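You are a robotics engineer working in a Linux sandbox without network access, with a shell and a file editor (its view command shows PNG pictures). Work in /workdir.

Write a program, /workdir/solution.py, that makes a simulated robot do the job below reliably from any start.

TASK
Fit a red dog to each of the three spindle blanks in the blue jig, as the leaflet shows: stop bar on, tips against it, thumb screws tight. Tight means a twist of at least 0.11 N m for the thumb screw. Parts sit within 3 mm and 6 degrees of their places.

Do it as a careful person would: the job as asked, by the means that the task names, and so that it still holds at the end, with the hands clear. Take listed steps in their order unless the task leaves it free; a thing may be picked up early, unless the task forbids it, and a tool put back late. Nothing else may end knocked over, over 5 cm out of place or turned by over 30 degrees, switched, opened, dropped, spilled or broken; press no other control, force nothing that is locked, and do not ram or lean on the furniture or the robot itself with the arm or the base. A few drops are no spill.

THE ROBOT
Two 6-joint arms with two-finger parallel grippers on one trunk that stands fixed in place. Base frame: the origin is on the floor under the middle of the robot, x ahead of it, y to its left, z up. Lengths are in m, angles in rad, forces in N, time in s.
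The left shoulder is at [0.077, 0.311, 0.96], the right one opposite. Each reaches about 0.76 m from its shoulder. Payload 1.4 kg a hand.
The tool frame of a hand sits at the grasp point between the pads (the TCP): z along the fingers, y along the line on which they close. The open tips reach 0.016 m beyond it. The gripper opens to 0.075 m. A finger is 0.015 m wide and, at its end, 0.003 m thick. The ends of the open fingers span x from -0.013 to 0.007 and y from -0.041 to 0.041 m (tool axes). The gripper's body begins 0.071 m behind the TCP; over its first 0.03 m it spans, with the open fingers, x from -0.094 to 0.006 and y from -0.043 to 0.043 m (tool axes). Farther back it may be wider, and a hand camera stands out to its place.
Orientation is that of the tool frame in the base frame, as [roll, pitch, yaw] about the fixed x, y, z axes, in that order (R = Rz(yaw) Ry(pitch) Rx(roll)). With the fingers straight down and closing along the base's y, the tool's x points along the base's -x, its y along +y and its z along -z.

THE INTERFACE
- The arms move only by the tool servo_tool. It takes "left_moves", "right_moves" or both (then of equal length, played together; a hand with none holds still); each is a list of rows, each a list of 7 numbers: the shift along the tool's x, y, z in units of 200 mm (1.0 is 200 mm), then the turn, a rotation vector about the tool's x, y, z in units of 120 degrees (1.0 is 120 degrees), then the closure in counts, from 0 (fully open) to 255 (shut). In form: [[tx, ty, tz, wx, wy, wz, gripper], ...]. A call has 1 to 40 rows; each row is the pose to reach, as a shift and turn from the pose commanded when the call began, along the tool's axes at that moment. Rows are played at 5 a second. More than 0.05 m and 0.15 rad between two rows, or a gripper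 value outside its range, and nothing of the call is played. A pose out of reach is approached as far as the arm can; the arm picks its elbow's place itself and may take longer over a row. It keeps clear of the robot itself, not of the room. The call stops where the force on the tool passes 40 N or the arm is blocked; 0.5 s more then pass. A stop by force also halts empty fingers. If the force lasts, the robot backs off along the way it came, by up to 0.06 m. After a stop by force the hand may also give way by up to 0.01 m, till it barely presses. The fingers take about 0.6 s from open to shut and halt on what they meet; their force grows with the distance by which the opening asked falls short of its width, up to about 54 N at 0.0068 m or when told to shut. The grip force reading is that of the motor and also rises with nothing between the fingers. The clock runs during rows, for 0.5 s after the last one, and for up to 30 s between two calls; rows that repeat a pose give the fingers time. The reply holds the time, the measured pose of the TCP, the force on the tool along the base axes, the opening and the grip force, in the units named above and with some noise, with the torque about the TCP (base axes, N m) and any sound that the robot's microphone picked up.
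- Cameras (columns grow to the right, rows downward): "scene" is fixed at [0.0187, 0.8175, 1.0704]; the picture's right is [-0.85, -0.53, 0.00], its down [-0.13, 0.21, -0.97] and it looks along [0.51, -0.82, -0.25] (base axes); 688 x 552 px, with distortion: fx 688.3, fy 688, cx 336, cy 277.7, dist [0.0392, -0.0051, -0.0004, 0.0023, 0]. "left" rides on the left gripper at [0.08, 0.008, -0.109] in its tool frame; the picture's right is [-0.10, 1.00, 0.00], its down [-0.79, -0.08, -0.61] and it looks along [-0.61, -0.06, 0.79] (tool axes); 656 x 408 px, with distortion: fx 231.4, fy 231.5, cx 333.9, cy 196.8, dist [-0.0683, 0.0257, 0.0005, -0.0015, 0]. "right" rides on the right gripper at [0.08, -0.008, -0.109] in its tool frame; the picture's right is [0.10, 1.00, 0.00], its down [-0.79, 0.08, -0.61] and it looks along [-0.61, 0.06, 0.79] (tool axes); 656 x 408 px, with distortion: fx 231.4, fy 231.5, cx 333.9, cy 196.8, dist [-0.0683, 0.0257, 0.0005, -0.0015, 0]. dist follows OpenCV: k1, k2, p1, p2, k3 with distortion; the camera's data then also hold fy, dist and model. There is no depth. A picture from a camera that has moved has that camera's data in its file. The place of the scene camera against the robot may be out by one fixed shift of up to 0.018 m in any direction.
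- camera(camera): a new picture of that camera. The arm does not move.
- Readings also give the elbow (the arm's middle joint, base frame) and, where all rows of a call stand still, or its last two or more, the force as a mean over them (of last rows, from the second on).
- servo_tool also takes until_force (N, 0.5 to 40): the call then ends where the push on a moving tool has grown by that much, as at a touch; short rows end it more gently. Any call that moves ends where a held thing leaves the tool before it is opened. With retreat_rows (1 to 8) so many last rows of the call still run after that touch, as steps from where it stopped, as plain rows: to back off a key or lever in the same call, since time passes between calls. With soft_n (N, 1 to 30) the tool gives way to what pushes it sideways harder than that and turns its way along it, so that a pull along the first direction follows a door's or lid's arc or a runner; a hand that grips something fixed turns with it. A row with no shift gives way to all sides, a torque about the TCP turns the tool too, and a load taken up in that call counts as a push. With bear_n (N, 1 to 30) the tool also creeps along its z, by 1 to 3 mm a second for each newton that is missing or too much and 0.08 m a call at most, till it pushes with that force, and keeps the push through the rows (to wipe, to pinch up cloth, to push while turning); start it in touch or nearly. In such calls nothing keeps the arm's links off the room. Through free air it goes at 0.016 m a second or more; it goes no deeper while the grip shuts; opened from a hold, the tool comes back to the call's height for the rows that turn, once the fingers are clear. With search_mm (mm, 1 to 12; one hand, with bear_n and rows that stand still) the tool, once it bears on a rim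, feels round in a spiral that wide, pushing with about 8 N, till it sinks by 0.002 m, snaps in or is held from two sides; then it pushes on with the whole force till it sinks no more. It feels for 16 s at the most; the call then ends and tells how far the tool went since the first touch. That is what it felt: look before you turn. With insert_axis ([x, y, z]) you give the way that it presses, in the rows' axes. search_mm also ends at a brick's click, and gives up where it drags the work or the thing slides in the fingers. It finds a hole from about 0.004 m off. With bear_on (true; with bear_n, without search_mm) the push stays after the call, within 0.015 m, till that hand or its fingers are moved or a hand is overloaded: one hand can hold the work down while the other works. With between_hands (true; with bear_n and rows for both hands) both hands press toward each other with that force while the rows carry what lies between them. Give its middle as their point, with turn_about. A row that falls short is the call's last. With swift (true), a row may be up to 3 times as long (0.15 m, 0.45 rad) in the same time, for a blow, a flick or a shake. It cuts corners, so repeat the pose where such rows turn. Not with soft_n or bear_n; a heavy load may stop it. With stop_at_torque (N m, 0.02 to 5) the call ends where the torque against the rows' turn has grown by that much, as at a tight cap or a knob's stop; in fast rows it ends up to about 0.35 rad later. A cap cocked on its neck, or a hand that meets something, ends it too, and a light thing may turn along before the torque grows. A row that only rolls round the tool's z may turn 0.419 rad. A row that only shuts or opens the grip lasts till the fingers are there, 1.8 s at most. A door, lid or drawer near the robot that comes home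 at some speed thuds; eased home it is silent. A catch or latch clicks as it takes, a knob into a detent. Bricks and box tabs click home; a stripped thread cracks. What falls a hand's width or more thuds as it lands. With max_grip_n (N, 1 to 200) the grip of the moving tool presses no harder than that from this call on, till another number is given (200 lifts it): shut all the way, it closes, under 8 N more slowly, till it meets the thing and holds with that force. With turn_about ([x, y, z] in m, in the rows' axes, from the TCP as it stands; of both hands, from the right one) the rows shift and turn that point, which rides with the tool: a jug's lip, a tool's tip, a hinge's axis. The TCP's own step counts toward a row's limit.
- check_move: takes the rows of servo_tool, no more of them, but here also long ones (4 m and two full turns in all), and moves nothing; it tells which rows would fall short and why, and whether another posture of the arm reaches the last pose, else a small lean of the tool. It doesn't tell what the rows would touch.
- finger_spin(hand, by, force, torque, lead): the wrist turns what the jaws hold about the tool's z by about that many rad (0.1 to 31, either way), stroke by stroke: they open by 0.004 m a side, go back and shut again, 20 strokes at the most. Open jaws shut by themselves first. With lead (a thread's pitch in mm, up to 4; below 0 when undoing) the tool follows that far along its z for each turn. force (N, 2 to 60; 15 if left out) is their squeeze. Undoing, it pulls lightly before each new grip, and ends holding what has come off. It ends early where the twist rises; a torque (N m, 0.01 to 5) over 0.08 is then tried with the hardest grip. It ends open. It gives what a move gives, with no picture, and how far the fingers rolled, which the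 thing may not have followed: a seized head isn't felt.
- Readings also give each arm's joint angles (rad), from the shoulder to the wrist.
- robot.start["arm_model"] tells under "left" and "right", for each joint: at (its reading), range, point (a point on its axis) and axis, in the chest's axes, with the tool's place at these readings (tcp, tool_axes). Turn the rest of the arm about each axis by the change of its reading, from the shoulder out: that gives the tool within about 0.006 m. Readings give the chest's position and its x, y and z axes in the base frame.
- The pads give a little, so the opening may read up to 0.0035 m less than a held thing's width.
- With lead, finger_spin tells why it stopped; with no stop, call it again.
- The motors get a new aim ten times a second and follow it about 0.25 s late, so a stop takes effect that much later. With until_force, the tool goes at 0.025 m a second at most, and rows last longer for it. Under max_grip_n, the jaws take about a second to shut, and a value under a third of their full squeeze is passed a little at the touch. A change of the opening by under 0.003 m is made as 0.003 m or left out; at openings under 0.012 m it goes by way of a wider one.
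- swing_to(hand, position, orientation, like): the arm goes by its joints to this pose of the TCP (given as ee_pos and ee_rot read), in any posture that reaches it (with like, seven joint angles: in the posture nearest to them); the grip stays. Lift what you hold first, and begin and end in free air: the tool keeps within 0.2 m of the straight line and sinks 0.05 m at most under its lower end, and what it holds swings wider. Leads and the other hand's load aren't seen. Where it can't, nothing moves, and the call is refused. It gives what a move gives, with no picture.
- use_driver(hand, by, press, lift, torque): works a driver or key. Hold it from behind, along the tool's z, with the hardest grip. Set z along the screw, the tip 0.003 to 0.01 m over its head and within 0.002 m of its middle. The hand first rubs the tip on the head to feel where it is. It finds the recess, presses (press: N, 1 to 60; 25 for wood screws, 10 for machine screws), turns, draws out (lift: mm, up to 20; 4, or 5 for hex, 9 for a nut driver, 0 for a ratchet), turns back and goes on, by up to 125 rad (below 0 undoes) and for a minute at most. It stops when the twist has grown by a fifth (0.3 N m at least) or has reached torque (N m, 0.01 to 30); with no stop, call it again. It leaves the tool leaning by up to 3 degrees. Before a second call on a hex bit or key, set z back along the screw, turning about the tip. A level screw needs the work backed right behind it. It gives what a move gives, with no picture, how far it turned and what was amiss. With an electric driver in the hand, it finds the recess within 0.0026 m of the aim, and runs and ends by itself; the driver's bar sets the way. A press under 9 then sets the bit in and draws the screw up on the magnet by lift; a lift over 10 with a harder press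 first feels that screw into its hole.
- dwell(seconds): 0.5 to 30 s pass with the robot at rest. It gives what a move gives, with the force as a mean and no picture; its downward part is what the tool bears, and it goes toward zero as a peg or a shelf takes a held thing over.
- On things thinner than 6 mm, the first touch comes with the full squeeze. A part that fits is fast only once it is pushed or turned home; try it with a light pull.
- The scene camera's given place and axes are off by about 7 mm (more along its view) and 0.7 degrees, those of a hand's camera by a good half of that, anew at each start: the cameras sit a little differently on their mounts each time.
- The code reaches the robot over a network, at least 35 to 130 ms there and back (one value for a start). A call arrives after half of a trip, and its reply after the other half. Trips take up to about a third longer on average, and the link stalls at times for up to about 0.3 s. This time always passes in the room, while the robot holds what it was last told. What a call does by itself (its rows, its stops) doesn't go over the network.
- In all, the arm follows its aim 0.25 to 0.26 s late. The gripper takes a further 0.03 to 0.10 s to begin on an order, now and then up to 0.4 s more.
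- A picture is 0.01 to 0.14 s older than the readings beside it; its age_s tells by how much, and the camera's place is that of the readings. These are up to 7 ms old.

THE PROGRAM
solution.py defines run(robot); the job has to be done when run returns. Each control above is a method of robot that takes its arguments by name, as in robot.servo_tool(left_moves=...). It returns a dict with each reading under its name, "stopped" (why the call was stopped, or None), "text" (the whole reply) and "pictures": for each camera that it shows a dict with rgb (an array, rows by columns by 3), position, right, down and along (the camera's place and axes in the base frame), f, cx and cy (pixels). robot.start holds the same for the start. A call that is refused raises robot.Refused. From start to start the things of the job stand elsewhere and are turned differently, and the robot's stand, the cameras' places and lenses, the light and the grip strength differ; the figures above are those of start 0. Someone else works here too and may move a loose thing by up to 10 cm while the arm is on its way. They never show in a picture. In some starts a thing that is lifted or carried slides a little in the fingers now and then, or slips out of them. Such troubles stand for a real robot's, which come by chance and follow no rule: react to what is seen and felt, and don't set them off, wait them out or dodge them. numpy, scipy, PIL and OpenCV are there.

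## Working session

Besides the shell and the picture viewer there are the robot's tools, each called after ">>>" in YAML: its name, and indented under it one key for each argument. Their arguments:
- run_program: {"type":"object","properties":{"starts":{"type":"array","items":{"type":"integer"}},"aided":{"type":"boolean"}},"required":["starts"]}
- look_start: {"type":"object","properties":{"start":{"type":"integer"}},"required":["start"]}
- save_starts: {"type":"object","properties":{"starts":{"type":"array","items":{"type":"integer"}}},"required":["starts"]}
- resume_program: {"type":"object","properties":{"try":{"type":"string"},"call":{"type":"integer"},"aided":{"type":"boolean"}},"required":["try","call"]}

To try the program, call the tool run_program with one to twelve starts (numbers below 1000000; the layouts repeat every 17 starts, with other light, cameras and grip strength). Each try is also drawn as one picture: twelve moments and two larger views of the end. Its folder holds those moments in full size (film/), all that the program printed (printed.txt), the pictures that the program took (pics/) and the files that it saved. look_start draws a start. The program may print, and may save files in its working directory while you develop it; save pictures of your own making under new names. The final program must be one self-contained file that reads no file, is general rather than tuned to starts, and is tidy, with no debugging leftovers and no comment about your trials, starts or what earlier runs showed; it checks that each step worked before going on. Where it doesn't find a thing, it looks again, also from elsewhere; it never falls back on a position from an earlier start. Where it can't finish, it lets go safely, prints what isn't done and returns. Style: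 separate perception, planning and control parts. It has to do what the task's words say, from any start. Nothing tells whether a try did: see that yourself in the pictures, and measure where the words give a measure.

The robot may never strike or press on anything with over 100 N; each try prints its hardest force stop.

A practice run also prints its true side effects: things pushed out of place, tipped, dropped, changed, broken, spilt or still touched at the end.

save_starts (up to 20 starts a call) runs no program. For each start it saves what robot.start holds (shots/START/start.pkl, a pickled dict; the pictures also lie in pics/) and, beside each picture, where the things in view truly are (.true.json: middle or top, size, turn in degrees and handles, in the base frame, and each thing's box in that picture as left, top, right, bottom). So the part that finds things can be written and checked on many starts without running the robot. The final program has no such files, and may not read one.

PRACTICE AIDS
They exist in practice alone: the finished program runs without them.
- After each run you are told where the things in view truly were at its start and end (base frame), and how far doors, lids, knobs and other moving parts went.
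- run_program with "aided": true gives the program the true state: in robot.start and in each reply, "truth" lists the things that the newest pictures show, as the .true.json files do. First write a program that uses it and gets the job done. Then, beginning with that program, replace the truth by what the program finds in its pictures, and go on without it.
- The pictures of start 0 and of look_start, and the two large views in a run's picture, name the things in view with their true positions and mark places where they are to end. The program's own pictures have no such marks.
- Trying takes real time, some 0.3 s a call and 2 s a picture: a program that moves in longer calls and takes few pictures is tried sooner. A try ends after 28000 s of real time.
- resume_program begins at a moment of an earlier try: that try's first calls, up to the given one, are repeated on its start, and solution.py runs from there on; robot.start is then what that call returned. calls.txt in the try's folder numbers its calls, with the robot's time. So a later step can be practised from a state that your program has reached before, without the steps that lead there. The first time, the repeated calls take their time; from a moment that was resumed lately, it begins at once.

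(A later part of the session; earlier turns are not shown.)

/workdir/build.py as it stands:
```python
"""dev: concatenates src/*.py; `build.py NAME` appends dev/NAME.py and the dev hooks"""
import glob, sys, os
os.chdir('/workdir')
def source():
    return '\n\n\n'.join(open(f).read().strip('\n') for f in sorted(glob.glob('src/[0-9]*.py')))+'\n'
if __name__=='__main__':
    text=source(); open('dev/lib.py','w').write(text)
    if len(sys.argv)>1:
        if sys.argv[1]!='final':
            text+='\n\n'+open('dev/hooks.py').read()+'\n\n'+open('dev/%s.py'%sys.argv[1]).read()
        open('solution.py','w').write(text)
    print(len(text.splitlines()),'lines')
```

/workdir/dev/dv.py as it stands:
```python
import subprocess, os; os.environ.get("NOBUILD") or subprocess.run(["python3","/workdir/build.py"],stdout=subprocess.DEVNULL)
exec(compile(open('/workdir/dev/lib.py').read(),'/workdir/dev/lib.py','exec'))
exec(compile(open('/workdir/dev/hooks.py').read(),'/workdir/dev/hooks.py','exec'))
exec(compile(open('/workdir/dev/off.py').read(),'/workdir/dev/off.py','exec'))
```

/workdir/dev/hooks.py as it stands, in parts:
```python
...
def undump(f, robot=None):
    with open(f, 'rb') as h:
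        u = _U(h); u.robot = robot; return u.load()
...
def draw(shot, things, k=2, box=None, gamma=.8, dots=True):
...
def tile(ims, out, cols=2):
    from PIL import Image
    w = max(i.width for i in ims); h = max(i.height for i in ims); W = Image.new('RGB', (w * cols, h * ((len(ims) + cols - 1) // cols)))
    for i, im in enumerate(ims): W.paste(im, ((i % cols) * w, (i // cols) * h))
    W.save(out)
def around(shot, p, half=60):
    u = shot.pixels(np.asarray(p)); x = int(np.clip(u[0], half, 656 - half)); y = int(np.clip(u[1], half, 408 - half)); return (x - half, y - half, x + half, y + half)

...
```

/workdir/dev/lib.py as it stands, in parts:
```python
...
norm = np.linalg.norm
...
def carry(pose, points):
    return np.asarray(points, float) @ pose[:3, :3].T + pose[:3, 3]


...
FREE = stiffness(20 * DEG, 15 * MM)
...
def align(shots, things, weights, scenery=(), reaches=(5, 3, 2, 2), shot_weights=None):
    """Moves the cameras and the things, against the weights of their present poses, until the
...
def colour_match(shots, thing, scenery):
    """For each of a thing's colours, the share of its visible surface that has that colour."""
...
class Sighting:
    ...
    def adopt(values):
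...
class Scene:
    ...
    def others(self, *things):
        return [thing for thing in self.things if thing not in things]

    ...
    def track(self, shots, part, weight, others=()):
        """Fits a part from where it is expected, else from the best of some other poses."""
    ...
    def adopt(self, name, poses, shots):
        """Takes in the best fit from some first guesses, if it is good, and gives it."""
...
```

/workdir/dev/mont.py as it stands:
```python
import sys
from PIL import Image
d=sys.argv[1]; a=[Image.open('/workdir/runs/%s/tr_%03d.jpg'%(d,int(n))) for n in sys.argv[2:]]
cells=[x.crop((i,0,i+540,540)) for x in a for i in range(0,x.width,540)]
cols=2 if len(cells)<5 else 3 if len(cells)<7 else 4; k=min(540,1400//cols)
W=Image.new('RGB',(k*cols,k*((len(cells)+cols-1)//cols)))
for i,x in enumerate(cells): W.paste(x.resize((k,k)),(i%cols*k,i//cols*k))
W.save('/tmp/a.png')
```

>>> run_program:
  starts: [0,5]

```text
start 0: the program ran to its end; ended at 813 s after 394 calls; force stops 0; side effects: none; picture: runs/030_start0/film.png
truly, at the start (base frame, m): stop bar middle [0.605, 0.275, 0.761], turned -4.0 degrees; carrier dog middle [0.54, 0.34, 0.784], turned -94.0 degrees; spindle blank middle [0.517, -0.192, 0.77], turned 147.0 degrees; carrier dog middle [0.535, 0.28, 0.784], turned -94.0 degrees; spindle blank middle [0.565, -0.206, 0.77], turned 73.0 degrees; carrier dog middle [0.531, 0.221, 0.784], turned -94.0 degrees; spindle blank middle [0.613, -0.22, 0.77], turned 0.0 degrees; thumb screw middle [0.421, 0.458, 0.751], turned 104.0 degrees; thumb screw middle [0.38, 0.369, 0.751], turned -44.0 degrees; thumb screw middle [0.383, 0.175, 0.751], turned -163.0 degrees; dog board middle [0.535, 0.28, 0.763],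 turned -94.0 degrees
truly, at the end (base frame, m): stop bar middle [0.54, 0.114, 0.795], turned -90.0 degrees; carrier dog middle [0.54, 0.089, 0.785], turned -90.0 degrees; spindle blank middle [0.595, 0.036, 0.798], turned 0.0 degrees; carrier dog middle [0.485, 0.088, 0.785], turned -90.0 degrees; spindle blank middle [0.54, 0.035, 0.798], turned 0.0 degrees; carrier dog middle [0.595, 0.089, 0.785], turned -90.0 degrees; spindle blank middle [0.292, -0.045, 0.745], turned 94.0 degrees; thumb screw middle [0.421, 0.458, 0.751], turned 104.0 degrees; thumb screw middle [0.38, 0.369, 0.751], turned -44.0 degrees; thumb screw middle [0.383, 0.175, 0.751], turned -163.0 degrees; dog board middle [0.535, 0.281, 0.763], turned -94.0 degrees
6 128) (0.72 123)) rot [ 0.06 -0.92  0.14] mm [ 0.27 -0.04 -1.46]
#314 hold ((0.81 127) (0.68 126) (0.65 124) (0.73 122)) rot [ 0.1  -2.22  0.28] mm [-0.8  -0.24 -1.45]
#315 hold ((0.79 127) (0.77 127) (0.77 127) (0.78 125)) rot [-0.    0.03 -0.01] mm [ 0.04 -0.03 -0.15]
#315 aside
#328 adopt blank 0.2273 453 [287.2 -43.3 768.5] rpy [ -0.4 -67.8   1. ]
#328 adopt blank 0.1174 169 [ 518.8 -160.6  768.9] rpy [-178.5   89.5 -108.3]
#328 adopt blank 0.07343 69 [ 555.  -212.6  770.9] rpy [   0.1   89.4 -105.5]
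#328 adopt blank 0.1323 90 [ 613.  -185.9  768.4] rpy [   0.3   89.7 -106. ]
#328 adopt blank 0.5902 449 [283.  -42.4 745.8] rpy [ -0.   88.4 179.9]
near blank: the blank is not where it was
checkpoint 328 setback clock 645.4 cpu 190
#337 adopt blank 0.6368 455 [283.1 -42.7 745.7] rpy [   0.8   89.2 -179.8]
#337 plan right 2.088 True [13.1  0.  -6.3] rpy [180. -78. 180.] (0.82 0.6 2.02 0.41 1.7 0.82)
near blank: no clear path
checkpoint 337 setback clock 663.0 cpu 205
#346 adopt blank 0.6561 450 [282.7 -42.7 744.9] rpy [   0.6   89.1 -180. ]
#346 plan right 2.851 True [13.1  0.  -6.3] rpy [180. -78. 180.] (0.82 0.6 2.02 0.41 1.7 0.82)
near blank: no clear path
checkpoint 346 setback clock 687.6 cpu 217
#355 adopt blank 0.6274 452 [283.3 -42.8 745.6] rpy [  0.5  89.3 179.9]
#355 plan right 2.13 True [13.1  0.  -6.3] rpy [180. -78. 180.] (0.82 0.6 2.02 0.41 1.7 0.82)
near blank: no clear path
checkpoint 355 setback clock 709.5 cpu 232
#364 adopt blank 0.6378 449 [282.9 -42.5 744.8] rpy [   0.7   89.1 -179.9]
#364 plan right 2.751 True [13.1  0.  -6.3] rpy [180. -78. 180.] (0.82 0.6 2.02 0.41 1.7 0.82)
near blank: no clear path
checkpoint 364 setback clock 734.0 cpu 243
#373 adopt blank 0.6427 447 [282.7 -42.5 745.1] rpy [  0.4  89.1 179.7]
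#373 plan right 2.542 True [13.1  0.  -6.3] rpy [180. -78. 180.] (0.82 0.6 2.02 0.41 1.7 0.82)
near blank: no clear path
checkpoint 373 setback clock 755.4 cpu 256
#382 adopt blank 0.5818 449 [282.9 -42.5 744.8] rpy [  0.4  89.1 179.9]
#382 plan right 2.913 True [13.1  0.  -6.3] rpy [180. -78. 180.] (0.82 0.6 2.02 0.41 1.7 0.82)
near blank: no clear path
checkpoint 382 setback clock 777.1 cpu 267
#391 adopt blank 0.6134 449 [282.7 -42.6 745. ] rpy [  0.6  89.1 180. ]
#391 plan right 2.688 True [13.1  0.  -6.3] rpy [180. -78. 180.] (0.82 0.6 2.02 0.41 1.7 0.82)
near blank: no clear path
checkpoint 391 setback clock 798.0 cpu 279
checkpoint 394 end clock 813.3 cpu 279



SUMMARY not done: ['near blank'] clock 813.3 cpu 279

start 5: the program ran to its end; ended at 912 s after 455 calls; force stops 0; side effects: none; picture: runs/030_start5/film.png
truly, at the start (base frame, m): stop bar middle [0.603, 0.409, 0.761], turned 136.0 degrees; carrier dog middle [0.504, 0.426, 0.784], turned -84.0 degrees; spindle blank middle [0.491, -0.168, 0.77], turned 168.0 degrees; carrier dog middle [0.51, 0.366, 0.784], turned -84.0 degrees; spindle blank middle [0.541, -0.165, 0.77], turned 94.0 degrees; carrier dog middle [0.516, 0.306, 0.784], turned -84.0 degrees; spindle blank middle [0.591, -0.161, 0.77], turned 21.0 degrees; thumb screw middle [0.324, 0.468, 0.751], turned 157.0 degrees; thumb screw middle [0.403, 0.38, 0.753], turned -124.0 degrees; thumb screw middle [0.485, 0.204, 0.751], turned -44.0 degrees; dog board middle [0.51, 0.366, 0.763], turned -84.0 degrees; blank board middle [0.541, -0.165, 0.755], turned -86.0 degrees
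truly, at the end (base frame, m): stop bar middle [0.54, 0.165, 0.795], turned 90.0 degrees; carrier dog middle [0.595, 0.138, 0.785], turned -91.0 degrees; spindle blank middle [0.54, 0.087, 0.798], turned 0.0 degrees; carrier dog middle [0.485, 0.138, 0.785], turned -90.0 degrees; spindle blank middle [0.595, 0.085, 0.798], turned -180.0 degrees; carrier dog middle [0.54, 0.139, 0.785], turned -90.0 degrees; spindle blank middle [0.485, 0.085, 0.798], turned 0.0 degrees; thumb screw middle [0.324, 0.468, 0.751], turned 157.0 degrees; thumb screw middle [0.595, 0.138, 0.826], turned 102.0 degrees; thumb screw middle [0.485, 0.204, 0.751], turned -44.0 degrees; dog board middle [0.51, 0.366, 0.763], turned -84.0 degrees
349 middle_blank clock 727.8 cpu 217
#357 adopt blank 0.5906 442 [ 591.9 -178.8  770.4] rpy [ -3.6  89.9 -91.3]
#357 plan right 1.366 True [ 7.9  0.  -5.3] rpy [180. -72. 180.] (0.23 1.07 1.07 0.76 1.3 -1.38)
#363 approach rot [-0.06  0.11 -0.17] mm [-0.19 -0.19 -0.5 ]
#364 gap 0.007 0.008
#366 hold ((0.87 130) (0.88 128) (0.82 126) (0.5 124)) rot [ 0.1  -0.15  0.3 ] mm [0.61 0.13 0.23]
#378 slid rot [0.04 0.29 0.11] mm [-0.05 -1.    0.72] [-1.5 -5.2  0.9]
#383 confirm blank True rot [-0.   0.  -0.2] mm [0.08 0.44 0.13]
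checkpoint 383 near_blank clock 798.9 cpu 240
#391 adopt screw 0.7392 395 [413.4 367.1 752. ] rpy [-176.5   83.2   -1.3]
#391 plan left 3.081 True [10.5  0.   3.9] rpy [180. -60. 180.] (-0.19 0.44 2.49 -0.41 1.51 -0.27)
#397 approach rot [-0.03  0.07 -0.15] mm [-1.15  0.49 -0.65]
#398 gap 0.0206 0.0218
#400 hold ((0.9 52) (0.66 61) (0.6 47) (0.67 55)) rot [0.11 0.32 0.19] mm [-0.65  0.03 -0.54]
#411 tip miss [-5.08 -2.41  0.05] [-0.95  0.32  0.  ] (0.01 1.17 1.24 0.27 0.43 2.01)
#419 tip miss [-0.03  0.89 -5.66] [-0.95  0.32  0.  ] (0.01 1.17 1.22 0.29 0.47 2)
#425 confirm screw True rot [ 2.36  0.62 -0.  ] mm [ 0.04 -0.35 -0.63]
checkpoint 425 far_thumb_screw clock 873.8 cpu 252
#425 strokes left 12.56 20
tightening the far thumb screw: out of the left arm's reach
checkpoint 427 setback clock 881.1 cpu 252
#430 strokes left 12.56 20
tightening the far thumb screw: out of the left arm's reach
checkpoint 431 setback clock 885.9 cpu 252
#433 strokes left 12.56 20
tightening the far thumb screw: out of the left arm's reach
checkpoint 434 setback clock 888.7 cpu 252
#436 strokes left 12.56 20
tightening the far thumb screw: out of the left arm's reach
checkpoint 437 setback clock 891.5 cpu 252
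#439 strokes left 12.56 20
tightening the far thumb screw: out of the left arm's reach
checkpoint 440 setback clock 894.3 cpu 252
#442 strokes left 12.56 20
tightening the far thumb screw: out of the left arm's reach
checkpoint 443 setback clock 897.1 cpu 252
#445 strokes left 12.56 20
tightening the far thumb screw: out of the left arm's reach
checkpoint 446 setback clock 899.9 cpu 252
#448 strokes left 12.56 20
tightening the far thumb screw: out of the left arm's reach
checkpoint 449 setback clock 902.7 cpu 252
#451 strokes left 12.56 20
tightening the far thumb screw: out of the left arm's reach
checkpoint 452 setback clock 905.5 cpu 252
checkpoint 455 end clock 911.8 cpu 252



SUMMARY not done: ['tightening the far thumb screw'] clock 911.8 cpu 252
```

```bash
cd /workdir; grep -v "^checkpoint.*setback" runs/030_start0/printed.txt | cut -c1-190 | head -90
```

```text
#64 adopt blank 0.5771 390 [ 511.6 -183.6  770.3] rpy [-177.2   89.9   77.4]
#64 adopt blank 0.5399 513 [ 560.  -197.   770.2] rpy [-174.8   89.9   79.8]
#64 adopt blank 0.5974 522 [ 608.4 -211.3  769.9] rpy [-119.5   90.   135. ]
#64 adopt bar 0.9843 636 [589.3 284.4 761.2] rpy [ -0.1   0.5 176.9]
#64 adopt dog 0.858 437 [518.9 288.2 798.3] rpy [ -0.9  -0.4 -91.2]
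#64 adopt dog 0.8745 534 [522.1 348.3 798.4] rpy [ -0.8  -0.2 -93. ]
#64 adopt dog 0.8522 379 [515.7 228.2 798.4] rpy [ -0.4  -0.1 -92.9]
#64 adopt screw 0.6597 498 [365.9 190.1 751.2] rpy [  88.2   89.9 -162.5]
#64 adopt screw 0.6051 480 [412.5 467.3 751.3] rpy [ 0.5 89.1 16. ]
#64 adopt screw 0.5739 346 [354.3 365.1 751.1] rpy [-156.1   88.8   70.7]
checkpoint 64 finding_the_things clock 124.8 cpu 54
#71 adopt bar 0.9629 567 [589.1 284.9 761.4] rpy [  0.    0.7 176.8]
#71 plan left 2.084 True [-0.   2.7 14.9] rpy [180.  18.  90.] (0.05 1.06 1.1 0.84 1.88 1.57)
#77 approach rot [ 0.09 -0.1   0.11] mm [-0.01 -0.29 -0.4 ]
#78 gap 0.0155 0.016
#80 hold ((1 177) (1 177) (0.97 177) (0.73 200)) rot [ 1.05 -0.24 -0.68] mm [-0.46 -0.32 -1.36]
#90 bar miss [ 0.68 -0.49 -1.44]
#96 bar miss [-0.02  0.11 -4.57]
#102 confirm bar True rot [ 1.49  0.02 -0.09] mm [-0.46  0.26  0.2 ]
checkpoint 102 stop_bar clock 212.7 cpu 72
#110 adopt dog 0.8583 367 [515.5 228.2 798.6] rpy [ -0.6  -0.2 -92.6]
#110 plan left 0.4935 True [ 0.  -3.1  8.3] rpy [180.  30. -90.] (0.17 0.63 1.8 0.23 1.62 0.11)
#116 approach rot [-0.08  0.4   0.15] mm [-0.3   1.04 -0.6 ]
#117 gap 0.0117 0.0118
#119 hold ((0.99 167) (0.92 160) (0.82 180) (0.99 172)) rot [ 0.4  -2.26  0.51] mm [-1.49 -0.14  0.51]
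#130 tip miss [-0.52  0.62 -1.37] [-0.72  0.69  0.  ] (0.38 0.88 1.24 0.51 1.72 0.41)
#131 dog down rot [-0.51 -0.06  0.09] mm [ 0.71 -1.07 -0.46] [ 1.  -0.9  4.3]
#136 confirm dog True rot [0.55 0.75 0.84] mm [-0.32  0.31  0.26]
checkpoint 136 far_dog clock 272.1 cpu 85
#144 adopt dog 0.7863 351 [521.2 348.5 799.1] rpy [  0.7   0.2 -92.7]
#144 plan left 0.4072 True [ 0.  -1.7  8.8] rpy [180.  18. -90.] (-0.11 0.77 1.51 0.56 1.53 -0.14)
#150 approach rot [-0.03  0.01 -0.02] mm [0.34 0.79 3.31]
#151 gap 0.0115 0.0118
#153 hold ((0.91 153) (0.97 181) (0.98 180) (0.76 179)) rot [ 0.59 -0.58  1.41] mm [ 5.68  0.12 -3.4 ]
#164 tip miss [-0.3   0.32 -1.99] [-0.72  0.69  0.  ] (0.4 0.85 1.26 0.69 1.67 0.46)
#165 dog down rot [-0.32  0.11  0.28] mm [ 0.18 -0.9  -0.53] [ 1.2 -0.5  4.7]
#170 confirm dog True rot [0.42 0.19 0.23] mm [-0.26  0.2   0.24]
checkpoint 170 middle_dog clock 336.3 cpu 99
#178 adopt dog 0.8149 362 [518.5 287.9 798.5] rpy [  0.5  -0.  -93.3]
#178 plan left 0.3271 True [ 0.  -0.3  9. ] rpy [180.   6. -90.] (0.03 0.96 1.15 0.94 1.56 -0.03)
#184 approach rot [ 0.03 -0.29 -0.05] mm [ 0.06  0.65 -0.77]
#185 gap 0.0117 0.0118
#187 hold ((0.99 141) (0.93 135) (0.78 148) (0.78 120)) rot [0.3  0.3  1.35] mm [-1.76 -0.15  0.66]
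#198 tip miss [ 0.17  0.13 -2.72] [-0.72  0.69  0.  ] (0.42 0.8 1.33 0.86 1.56 0.47)
#199 dog down rot [0.14 0.12 0.26] mm [ 0.4  -0.23 -0.67] [ 0.9 -0.7  4.4]
#204 confirm dog True rot [0.21 1.16 0.68] mm [-0.31  0.16 -0.1 ]
checkpoint 204 near_dog clock 398.6 cpu 112
#212 adopt blank 0.5358 433 [ 511.5 -183.6  770.2] rpy [  -1.7   89.7 -107.4]
#212 plan right 1.753 True [10.  0. -5.] rpy [180. -54. 180.] (0.14 0.81 1.59 0.48 1.01 -1.07)
#218 approach rot [-0.05  0.48 -0.08] mm [-1.72 -0.18 -1.64]
#219 gap 0.007 0.008
#221 hold ((0.89 110) (0.89 112) (0.84 107) (0.9 113)) rot [ 0.01 -0.69  0.01] mm [-0.51  0.09 -2.85]
#233 slid rot [-0.08  0.2   0.24] mm [-0.08  0.92  0.26] [ 0.8 -3.2  1.2]
#238 confirm blank True rot [-0.46 -0.01 -0.17] mm [ 0.22  1.08 -0.22]
checkpoint 238 far_blank clock 464.5 cpu 132
#246 adopt blank 0.4647 444 [ 559.1 -197.1  770.2] rpy [  -3.5   90.  -109. ]
#246 plan right 1.299 True [10.  0. -5.] rpy [180. -54. 180.] (0.1 0.98 1.26 0.66 0.99 -1.12)
#252 approach rot [0.01 0.05 0.18] mm [-0.91 -1.22 -0.48]
#253 gap 0.007 0.008
#255 hold ((0.91 113) (0.92 114) (0.84 109) (0.61 107)) rot [0.1  1.16 0.13] mm [ 0.79  0.04 -2.53]
#267 slid rot [0.29 0.24 0.13] mm [-0.09  0.04  0.51] [ 0.9 -3.3  1.8]
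#272 confirm blank True rot [ 0.15  0.   -0.14] mm [0.03 0.02 0.22]
checkpoint 272 middle_blank clock 534.8 cpu 153
#280 adopt blank 0.4598 443 [ 607.5 -210.5  770.3] rpy [140.1  90.   34.4]
#280 plan right 1.245 True [ 7.9  0.  -5.3] rpy [180. -72. 180.] (0.18 1.11 1.01 0.73 1.38 -1.11)
#286 approach rot [0.   0.09 0.15] mm [-1.12  0.47 -0.15]
#287 gap 0.007 0.008
#289 hold ((0.74 125) (0.71 125) (0.77 128) (0.54 128)) rot [-0.17 10.96 -0.4 ] mm [6.99 0.59 0.24]
#301 slid rot [ 2.21 -0.32  0.36] mm [-0.2  -3.51  1.71] [ 1.7 -3.7  2.9]
#304 slid rot [ 2.23 -0.21  0.32] mm [-0.22 -3.4   1.86] [-1.3 -6.2 -0.6]
#307 slid rot [ 2.42 -0.31  0.52] mm [-0.26 -3.28  2.01] [-1.7 -8.3 -0.6]
near blank: the blank does not slide up to the bar
#312 hold ((0.78 124) (0.78 124) (0.76 128) (0.72 123)) rot [ 0.06 -0.92  0.14] mm [ 0.27 -0.04 -1.46]
#314 hold ((0.81 127) (0.68 126) (0.65 124) (0.73 122)) rot [ 0.1  -2.22  0.28] mm [-0.8  -0.24 -1.45]
#315 hold ((0.79 127) (0.77 127) (0.77 127) (0.78 125)) rot [-0.    0.03 -0.01] mm [ 0.04 -0.03 -0.15]
#315 aside
#328 adopt blank 0.2273 453 [287.2 -43.3 768.5] rpy [ -0.4 -67.8   1. ]
#328 adopt blank 0.1174 169 [ 518.8 -160.6  768.9] rpy [-178.5   89.5 -108.3]
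#328 adopt blank 0.07343 69 [ 555.  -212.6  770.9] rpy [   0.1   89.4 -105.5]
#328 adopt blank 0.1323 90 [ 613.  -185.9  768.4] rpy [   0.3   89.7 -106. ]
#328 adopt blank 0.5902 449 [283.  -42.4 745.8] rpy [ -0.   88.4 179.9]
near blank: the blank is not where it was
#337 adopt blank 0.6368 455 [283.1 -42.7 745.7] rpy [   0.8   89.2 -179.8]
#337 plan right 2.088 True [13.1  0.  -6.3] rpy [180. -78. 180.] (0.82 0.6 2.02 0.41 1.7 0.82)
near blank: no clear path
#346 adopt blank 0.6561 450 [282.7 -42.7 744.9] rpy [   0.6   89.1 -180. ]
#346 plan right 2.851 True [13.1  0.  -6.3] rpy [180. -78. 180.] (0.82 0.6 2.02 0.41 1.7 0.82)
near blank: no clear path
#355 adopt blank 0.6274 452 [283.3 -42.8 745.6] rpy [  0.5  89.3 179.9]
#355 plan right 2.13 True [13.1  0.  -6.3] rpy [180. -78. 180.] (0.82 0.6 2.02 0.41 1.7 0.82)
```

```bash
cd /workdir; grep -n "slid\|confirm blank\|hold" runs/030_start5/printed.txt | cut -c1-190 | tail -14; ls runs/030_start5/tr_3*.jpg | tr '\n' ' '; python3 dev/mont.py 030_start0 296 301 307
```

```text
34:#147 hold ((0.96 169) (0.92 171) (0.96 169) (0.81 172)) rot [ 0.63 -1.8   0.66] mm [-1.69 -0.29  1.64]
43:#181 hold ((0.74 162) (0.9 142) (0.92 146) (0.77 134)) rot [ 0.11 -2.13  0.89] mm [-4.86 -0.19  3.12]
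52:#216 hold ((0.75 68) (0.6 68) (0.79 61) (0.5 50)) rot [0.05 1.14 0.07] mm [-1.08 -0.12 -1.22]
53:#228 slid rot [-1.77  0.32  1.51] mm [-1.58 -0.56  0.8 ] [ 1.  -3.1  1.4]
54:#233 confirm blank True rot [-0.3   0.01 -0.13] mm [ 0.24  3.19 -0.03]
63:#261 hold ((0.88 91) (0.69 85) (0.89 91) (0.55 94)) rot [-0.05 -0.25 -0.06] mm [-1.23 -0.01 -6.17]
78:#292 hold ((0.77 147) (0.74 149) (0.67 151) (0.55 136)) rot [0.01 0.77 0.06] mm [0.61 0.04 1.01]
93:#322 hold ((0.86 115) (0.9 117) (0.78 116) (0.72 115)) rot [-0.04 -0.4  -0.37] mm [-2.62 -0.34  5.14]
94:#334 slid rot [-0.63  0.09  0.03] mm [ 0.1   2.04 -0.06] [-0.3 -4.   2.7]
95:#339 confirm blank True rot [-0.9   0.03 -0.52] mm [0.12 1.95 0.15]
104:#366 hold ((0.87 130) (0.88 128) (0.82 126) (0.5 124)) rot [ 0.1  -0.15  0.3 ] mm [0.61 0.13 0.23]
105:#378 slid rot [0.04 0.29 0.11] mm [-0.05 -1.    0.72] [-1.5 -5.2  0.9]
106:#383 confirm blank True rot [-0.   0.  -0.2] mm [0.08 0.44 0.13]
112:#400 hold ((0.9 52) (0.66 61) (0.6 47) (0.67 55)) rot [0.11 0.32 0.19] mm [-0.65  0.03 -0.54]
runs/030_start5/tr_316.jpg runs/030_start5/tr_318.jpg runs/030_start5/tr_329.jpg runs/030_start5/tr_334.jpg runs/030_start5/tr_339.jpg runs/030_start5/tr_360.jpg runs/030_start5/tr_362.jpg runs/030_start5/tr_373.jpg runs/030_start5/tr_378.jpg runs/030_start5/tr_383.jpg runs/030_start5/tr_394.jpg runs/030_start5/tr_396.jpg 
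```

View /tmp/a.png

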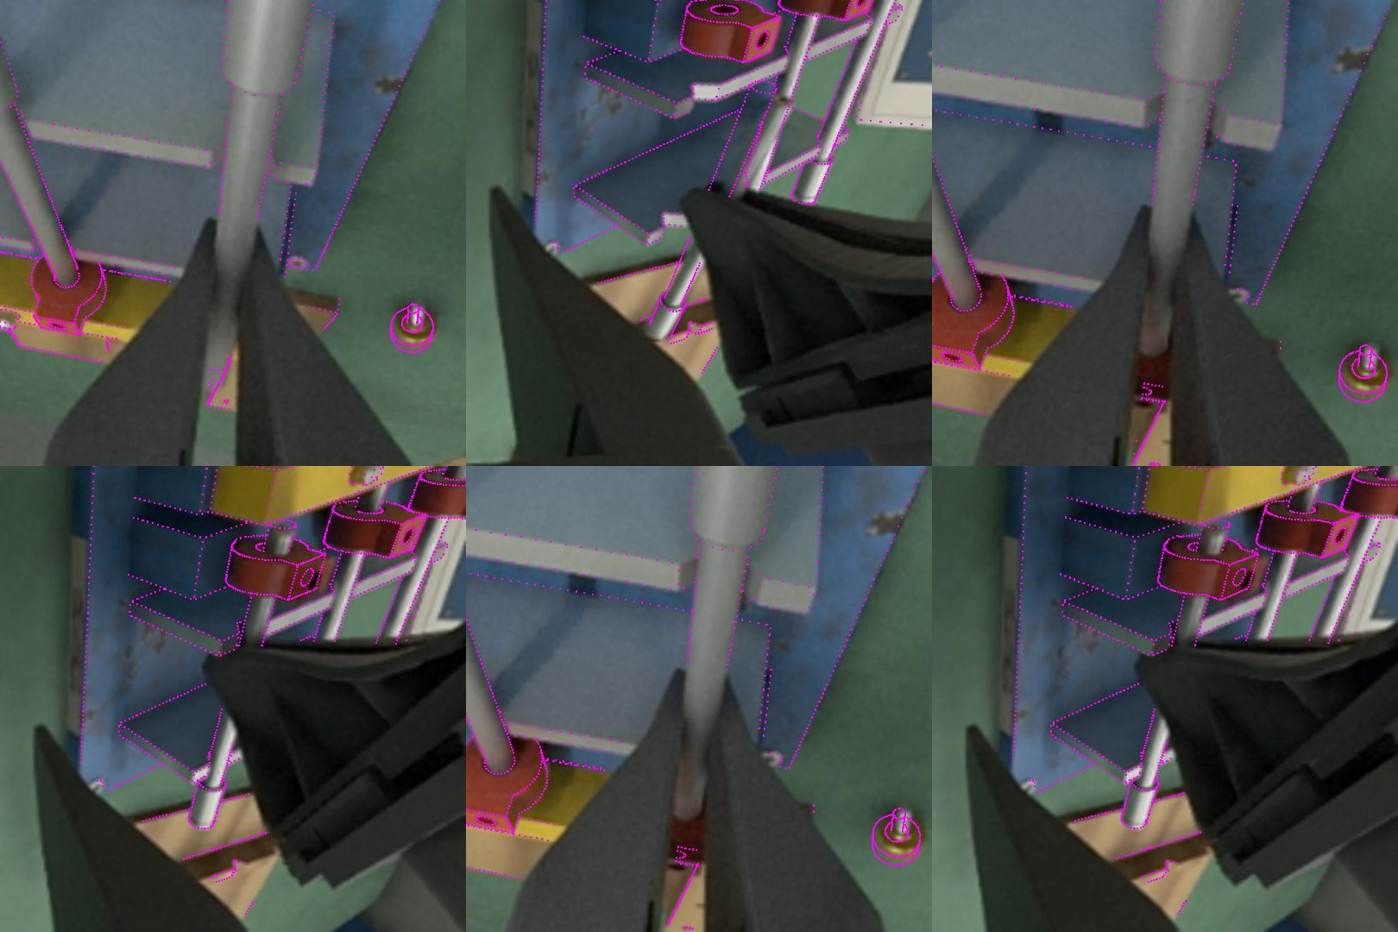

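```bash
cd /workdir; sed -n 48,96p runs/030_start5/printed.txt | grep -v "^checkpoint" | cut -c1-150; cat > dev/t12.py <<'E'
exec(open('/workdir/dev/dv.py').read())
ims=[]
for n in sys.argv[2:]:
    sc,shots,part,a,k=undump('/workdir/runs/%s/tr_%s.pkl'%(sys.argv[1],n)); sc.track(shots,part,*a)
    for s in shots: ims.append(draw(s,sc.others(part)+[part],2.2,(lambda b:b)(around(s,part.middle,150))))
tile(ims,'/tmp/a.png',2)
E
python3 dev/t12.py 030_start5 378 383
```

```text
#206 adopt blank 0.6328 423 [ 543.4 -181.8  769.1] rpy [ -2.3  89.6 -90.3]
#206 plan left 2.138 True [-11.    0.  -14.2] rpy [ 0. 48.  0.] (0.78 1.23 0.98 0.08 1.36 -0.86)
#213 approach rot [ 0.13  0.2  -0.33] mm [-2.04 -1.29 -1.29]
#214 gap 0.007 0.008
#216 hold ((0.75 68) (0.6 68) (0.79 61) (0.5 50)) rot [0.05 1.14 0.07] mm [-1.08 -0.12 -1.22]
#228 slid rot [-1.77  0.32  1.51] mm [-1.58 -0.56  0.8 ] [ 1.  -3.1  1.4]
#233 confirm blank True rot [-0.3   0.01 -0.13] mm [ 0.24  3.19 -0.03]
far blank: the blank is not seated
#244 adopt blank 0.6161 369 [605.6  67.8 798. ] rpy [91.1 72.7 -1. ]
#252 adopt blank 0.6511 384 [ 492.2 -183.7  770. ] rpy [-164.8   89.9  107.4]
#252 plan right 1.313 True [10.  0. -5.] rpy [180. -54. 180.] (0.14 0.85 1.5 0.74 0.94 -1.45)
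#258 approach rot [-0.12  0.6  -0.16] mm [-2.1  -0.64 -3.53]
#259 gap 0.007 0.008
#261 hold ((0.88 91) (0.69 85) (0.89 91) (0.55 94)) rot [-0.05 -0.25 -0.06] mm [-1.23 -0.01 -6.17]
#261 aside
#273 adopt blank 0.1146 422 [261.8 -47.1 781.5] rpy [   0.2   89.8 -179.9]
#273 adopt blank 0.08044 90 [ 490.5 -155.7  768.1] rpy [-2.7 89.1 95.7]
#273 adopt blank 0.08827 65 [ 539.7 -157.4  769.8] rpy [179.4  88.5  95. ]
#273 adopt blank 0.1024 127 [ 156.7 -127.   754.4] rpy [ -0.9  89.1 -58.7]
#273 adopt blank 0.2353 312 [537.9  35.1 806.2] rpy [-178.9   87.8 -175. ]
#273 adopt blank 0.2275 230 [195.6  68.9 738.5] rpy [-179.9   82.6   83.5]
#273 adopt blank 0.6366 399 [277.4 -43.9 746.6] rpy [  0.1  88.4 179.9]
middle blank: the blank is not where it was
#282 adopt blank 0.4502 444 [274.9 -43.9 745.5] rpy [  0.1  89.  179.8]
#282 plan left 3.167 True [13.1  0.  -7.6] rpy [180. -84. 180.] (0.94 0.83 1.58 0.69 1.62 0.93)
#289 approach rot [-0.04 -0.01  0.17] mm [-1.09  1.07  3.31]
#290 gap 0.007 0.008
#292 hold ((0.77 147) (0.74 149) (0.67 151) (0.55 136)) rot [0.01 0.77 0.06] mm [0.61 0.04 1.01]
#292 aside
#304 adopt blank 0.4339 455 [294.4  44.2 749.2] rpy [ -26.2  -89.  -108.8]
#304 adopt blank 0.07258 149 [ 495.6 -216.4  771.6] rpy [-1.6 86.8 93.6]
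#304 adopt blank 0.1618 30 [ 544.8 -212.4  762.2] rpy [  0.1  87.  -82.4]
#304 adopt blank 0.06452 155 [183.7   9.8 755.7] rpy [-177.    87.2  105.4]
#304 adopt blank 0.1045 201 [158.4 129.  746.7] rpy [179.5  87.2 -35.6]
#304 adopt blank 0.39 453 [293.9  45.2 750.2] rpy [ 0.8 88.2 47.3]
#304 adopt blank 0.4595 452 [296.1  46.2 749.6] rpy [ 1.5 89.  46.9]
middle blank: the blank is not where it was
#313 adopt blank 0.5029 453 [294.8  46.7 746.2] rpy [ 1.4 88.9 47. ]
#313 plan left 1.791 True [-13.1   0.  -12.4] rpy [ 0. 84.  0.] (0.79 0.6 2 0.55 1.67 1.59)
#319 approach rot [-0.15  0.65 -0.43] mm [-3.18 -0.61  5.61]
#320 gap 0.007 0.008
#322 hold ((0.86 115) (0.9 117) (0.78 116) (0.72 115)) rot [-0.04 -0.4  -0.37] mm [-2.62 -0.34  5.14]
#334 slid rot [-0.63  0.09  0.03] mm [ 0.1   2.04 -0.06] [-0.3 -4.   2.7]
#339 confirm blank True rot [-0.9   0.03 -0.52] mm [0.12 1.95 0.15]
middle blank: the blank is not seated
```

View /tmp/a.png

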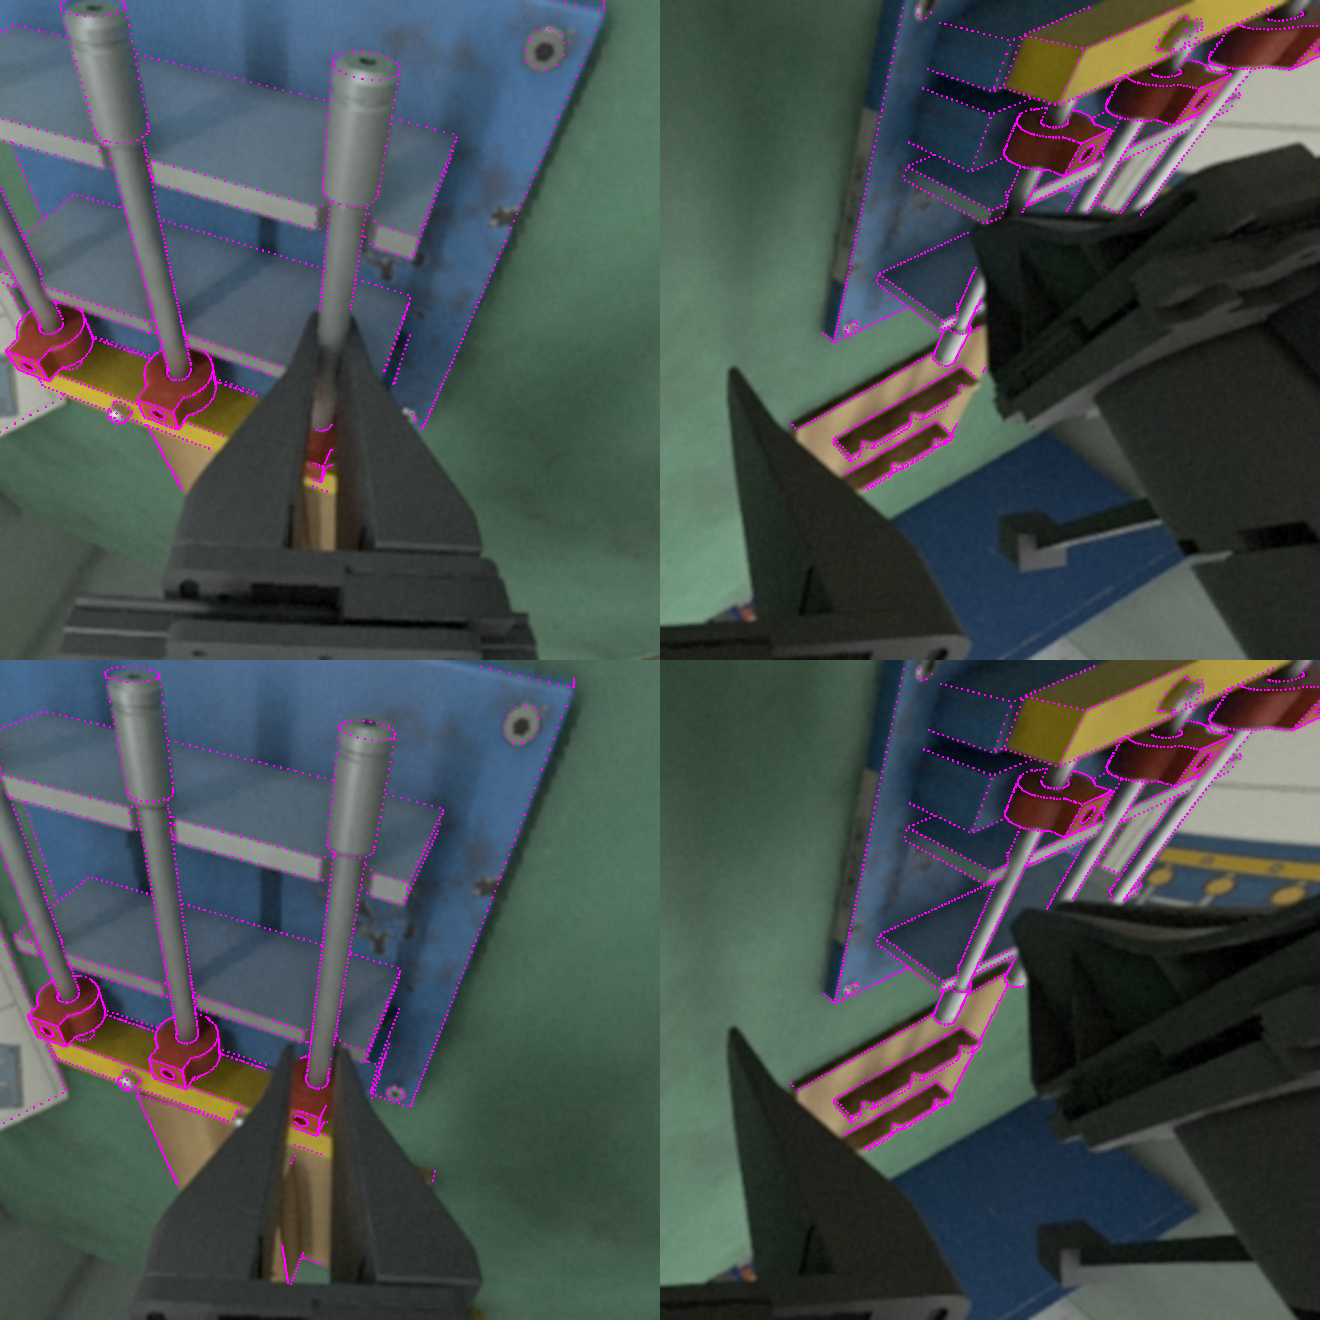

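```bash
cd /workdir; cat > dev/t13.py <<'E'
exec(open('/workdir/dev/dv.py').read())
import glob
ims=[]
sc,shots,part,a,k=undump('/workdir/runs/030_start5/tr_378.pkl'); sc.track(shots,part,*a); s=shots[0]
ims.append(draw(s,[part],7,around(s,carry(part.pose,.058*Z),45)))
for f in ('030_start5/adopt_357','030_start0/adopt_280','030_start5/adopt_252'):
    sc,(name,poses,shots),k=undump(sorted(glob.glob('/workdir/runs/%s_*.pkl'%f))[0]); part=sc.adopt(name,poses,shots)
    print(align(shots,[part],[FREE],sc.others(part),(2,)).match, colour_match(shots,part,sc.others(part)))
    for z in (-.065,.06):
        s=min(shots,key=lambda s:norm(s.eye-carry(part.pose,z*Z)))
        ims.append(draw(s,[part],10,around(s,carry(part.pose,z*Z),31)))
tile([i.resize((350,350)) for i in ims],'/tmp/a.png',4)
E
python3 dev/t13.py; python3 - <<'E'
import json,glob
t=json.load(open(glob.glob('/workdir/shots/0/pics/*scene*.true.json')[0])) if glob.glob('/workdir/shots/0/pics/*scene*.true.json') else json.load(open(glob.glob('/workdir/shots/0/*scene*.true.json')[0]))
print(str([x for x in (t if isinstance(t,list) else list(t.values())[0]) if 'blank' in str(x)][:1])[:500])
E
```

```text
[0.74] {'steel': np.float64(0.5983193277310924)}
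[0.71] {'steel': np.float64(0.4365079365079365)}
[0.74] {'steel': np.float64(0.6533101045296167)}Traceback (most recent call last):
  File "<stdin>", line 3, in <module>
TypeError: 'float' object is not iterable
```

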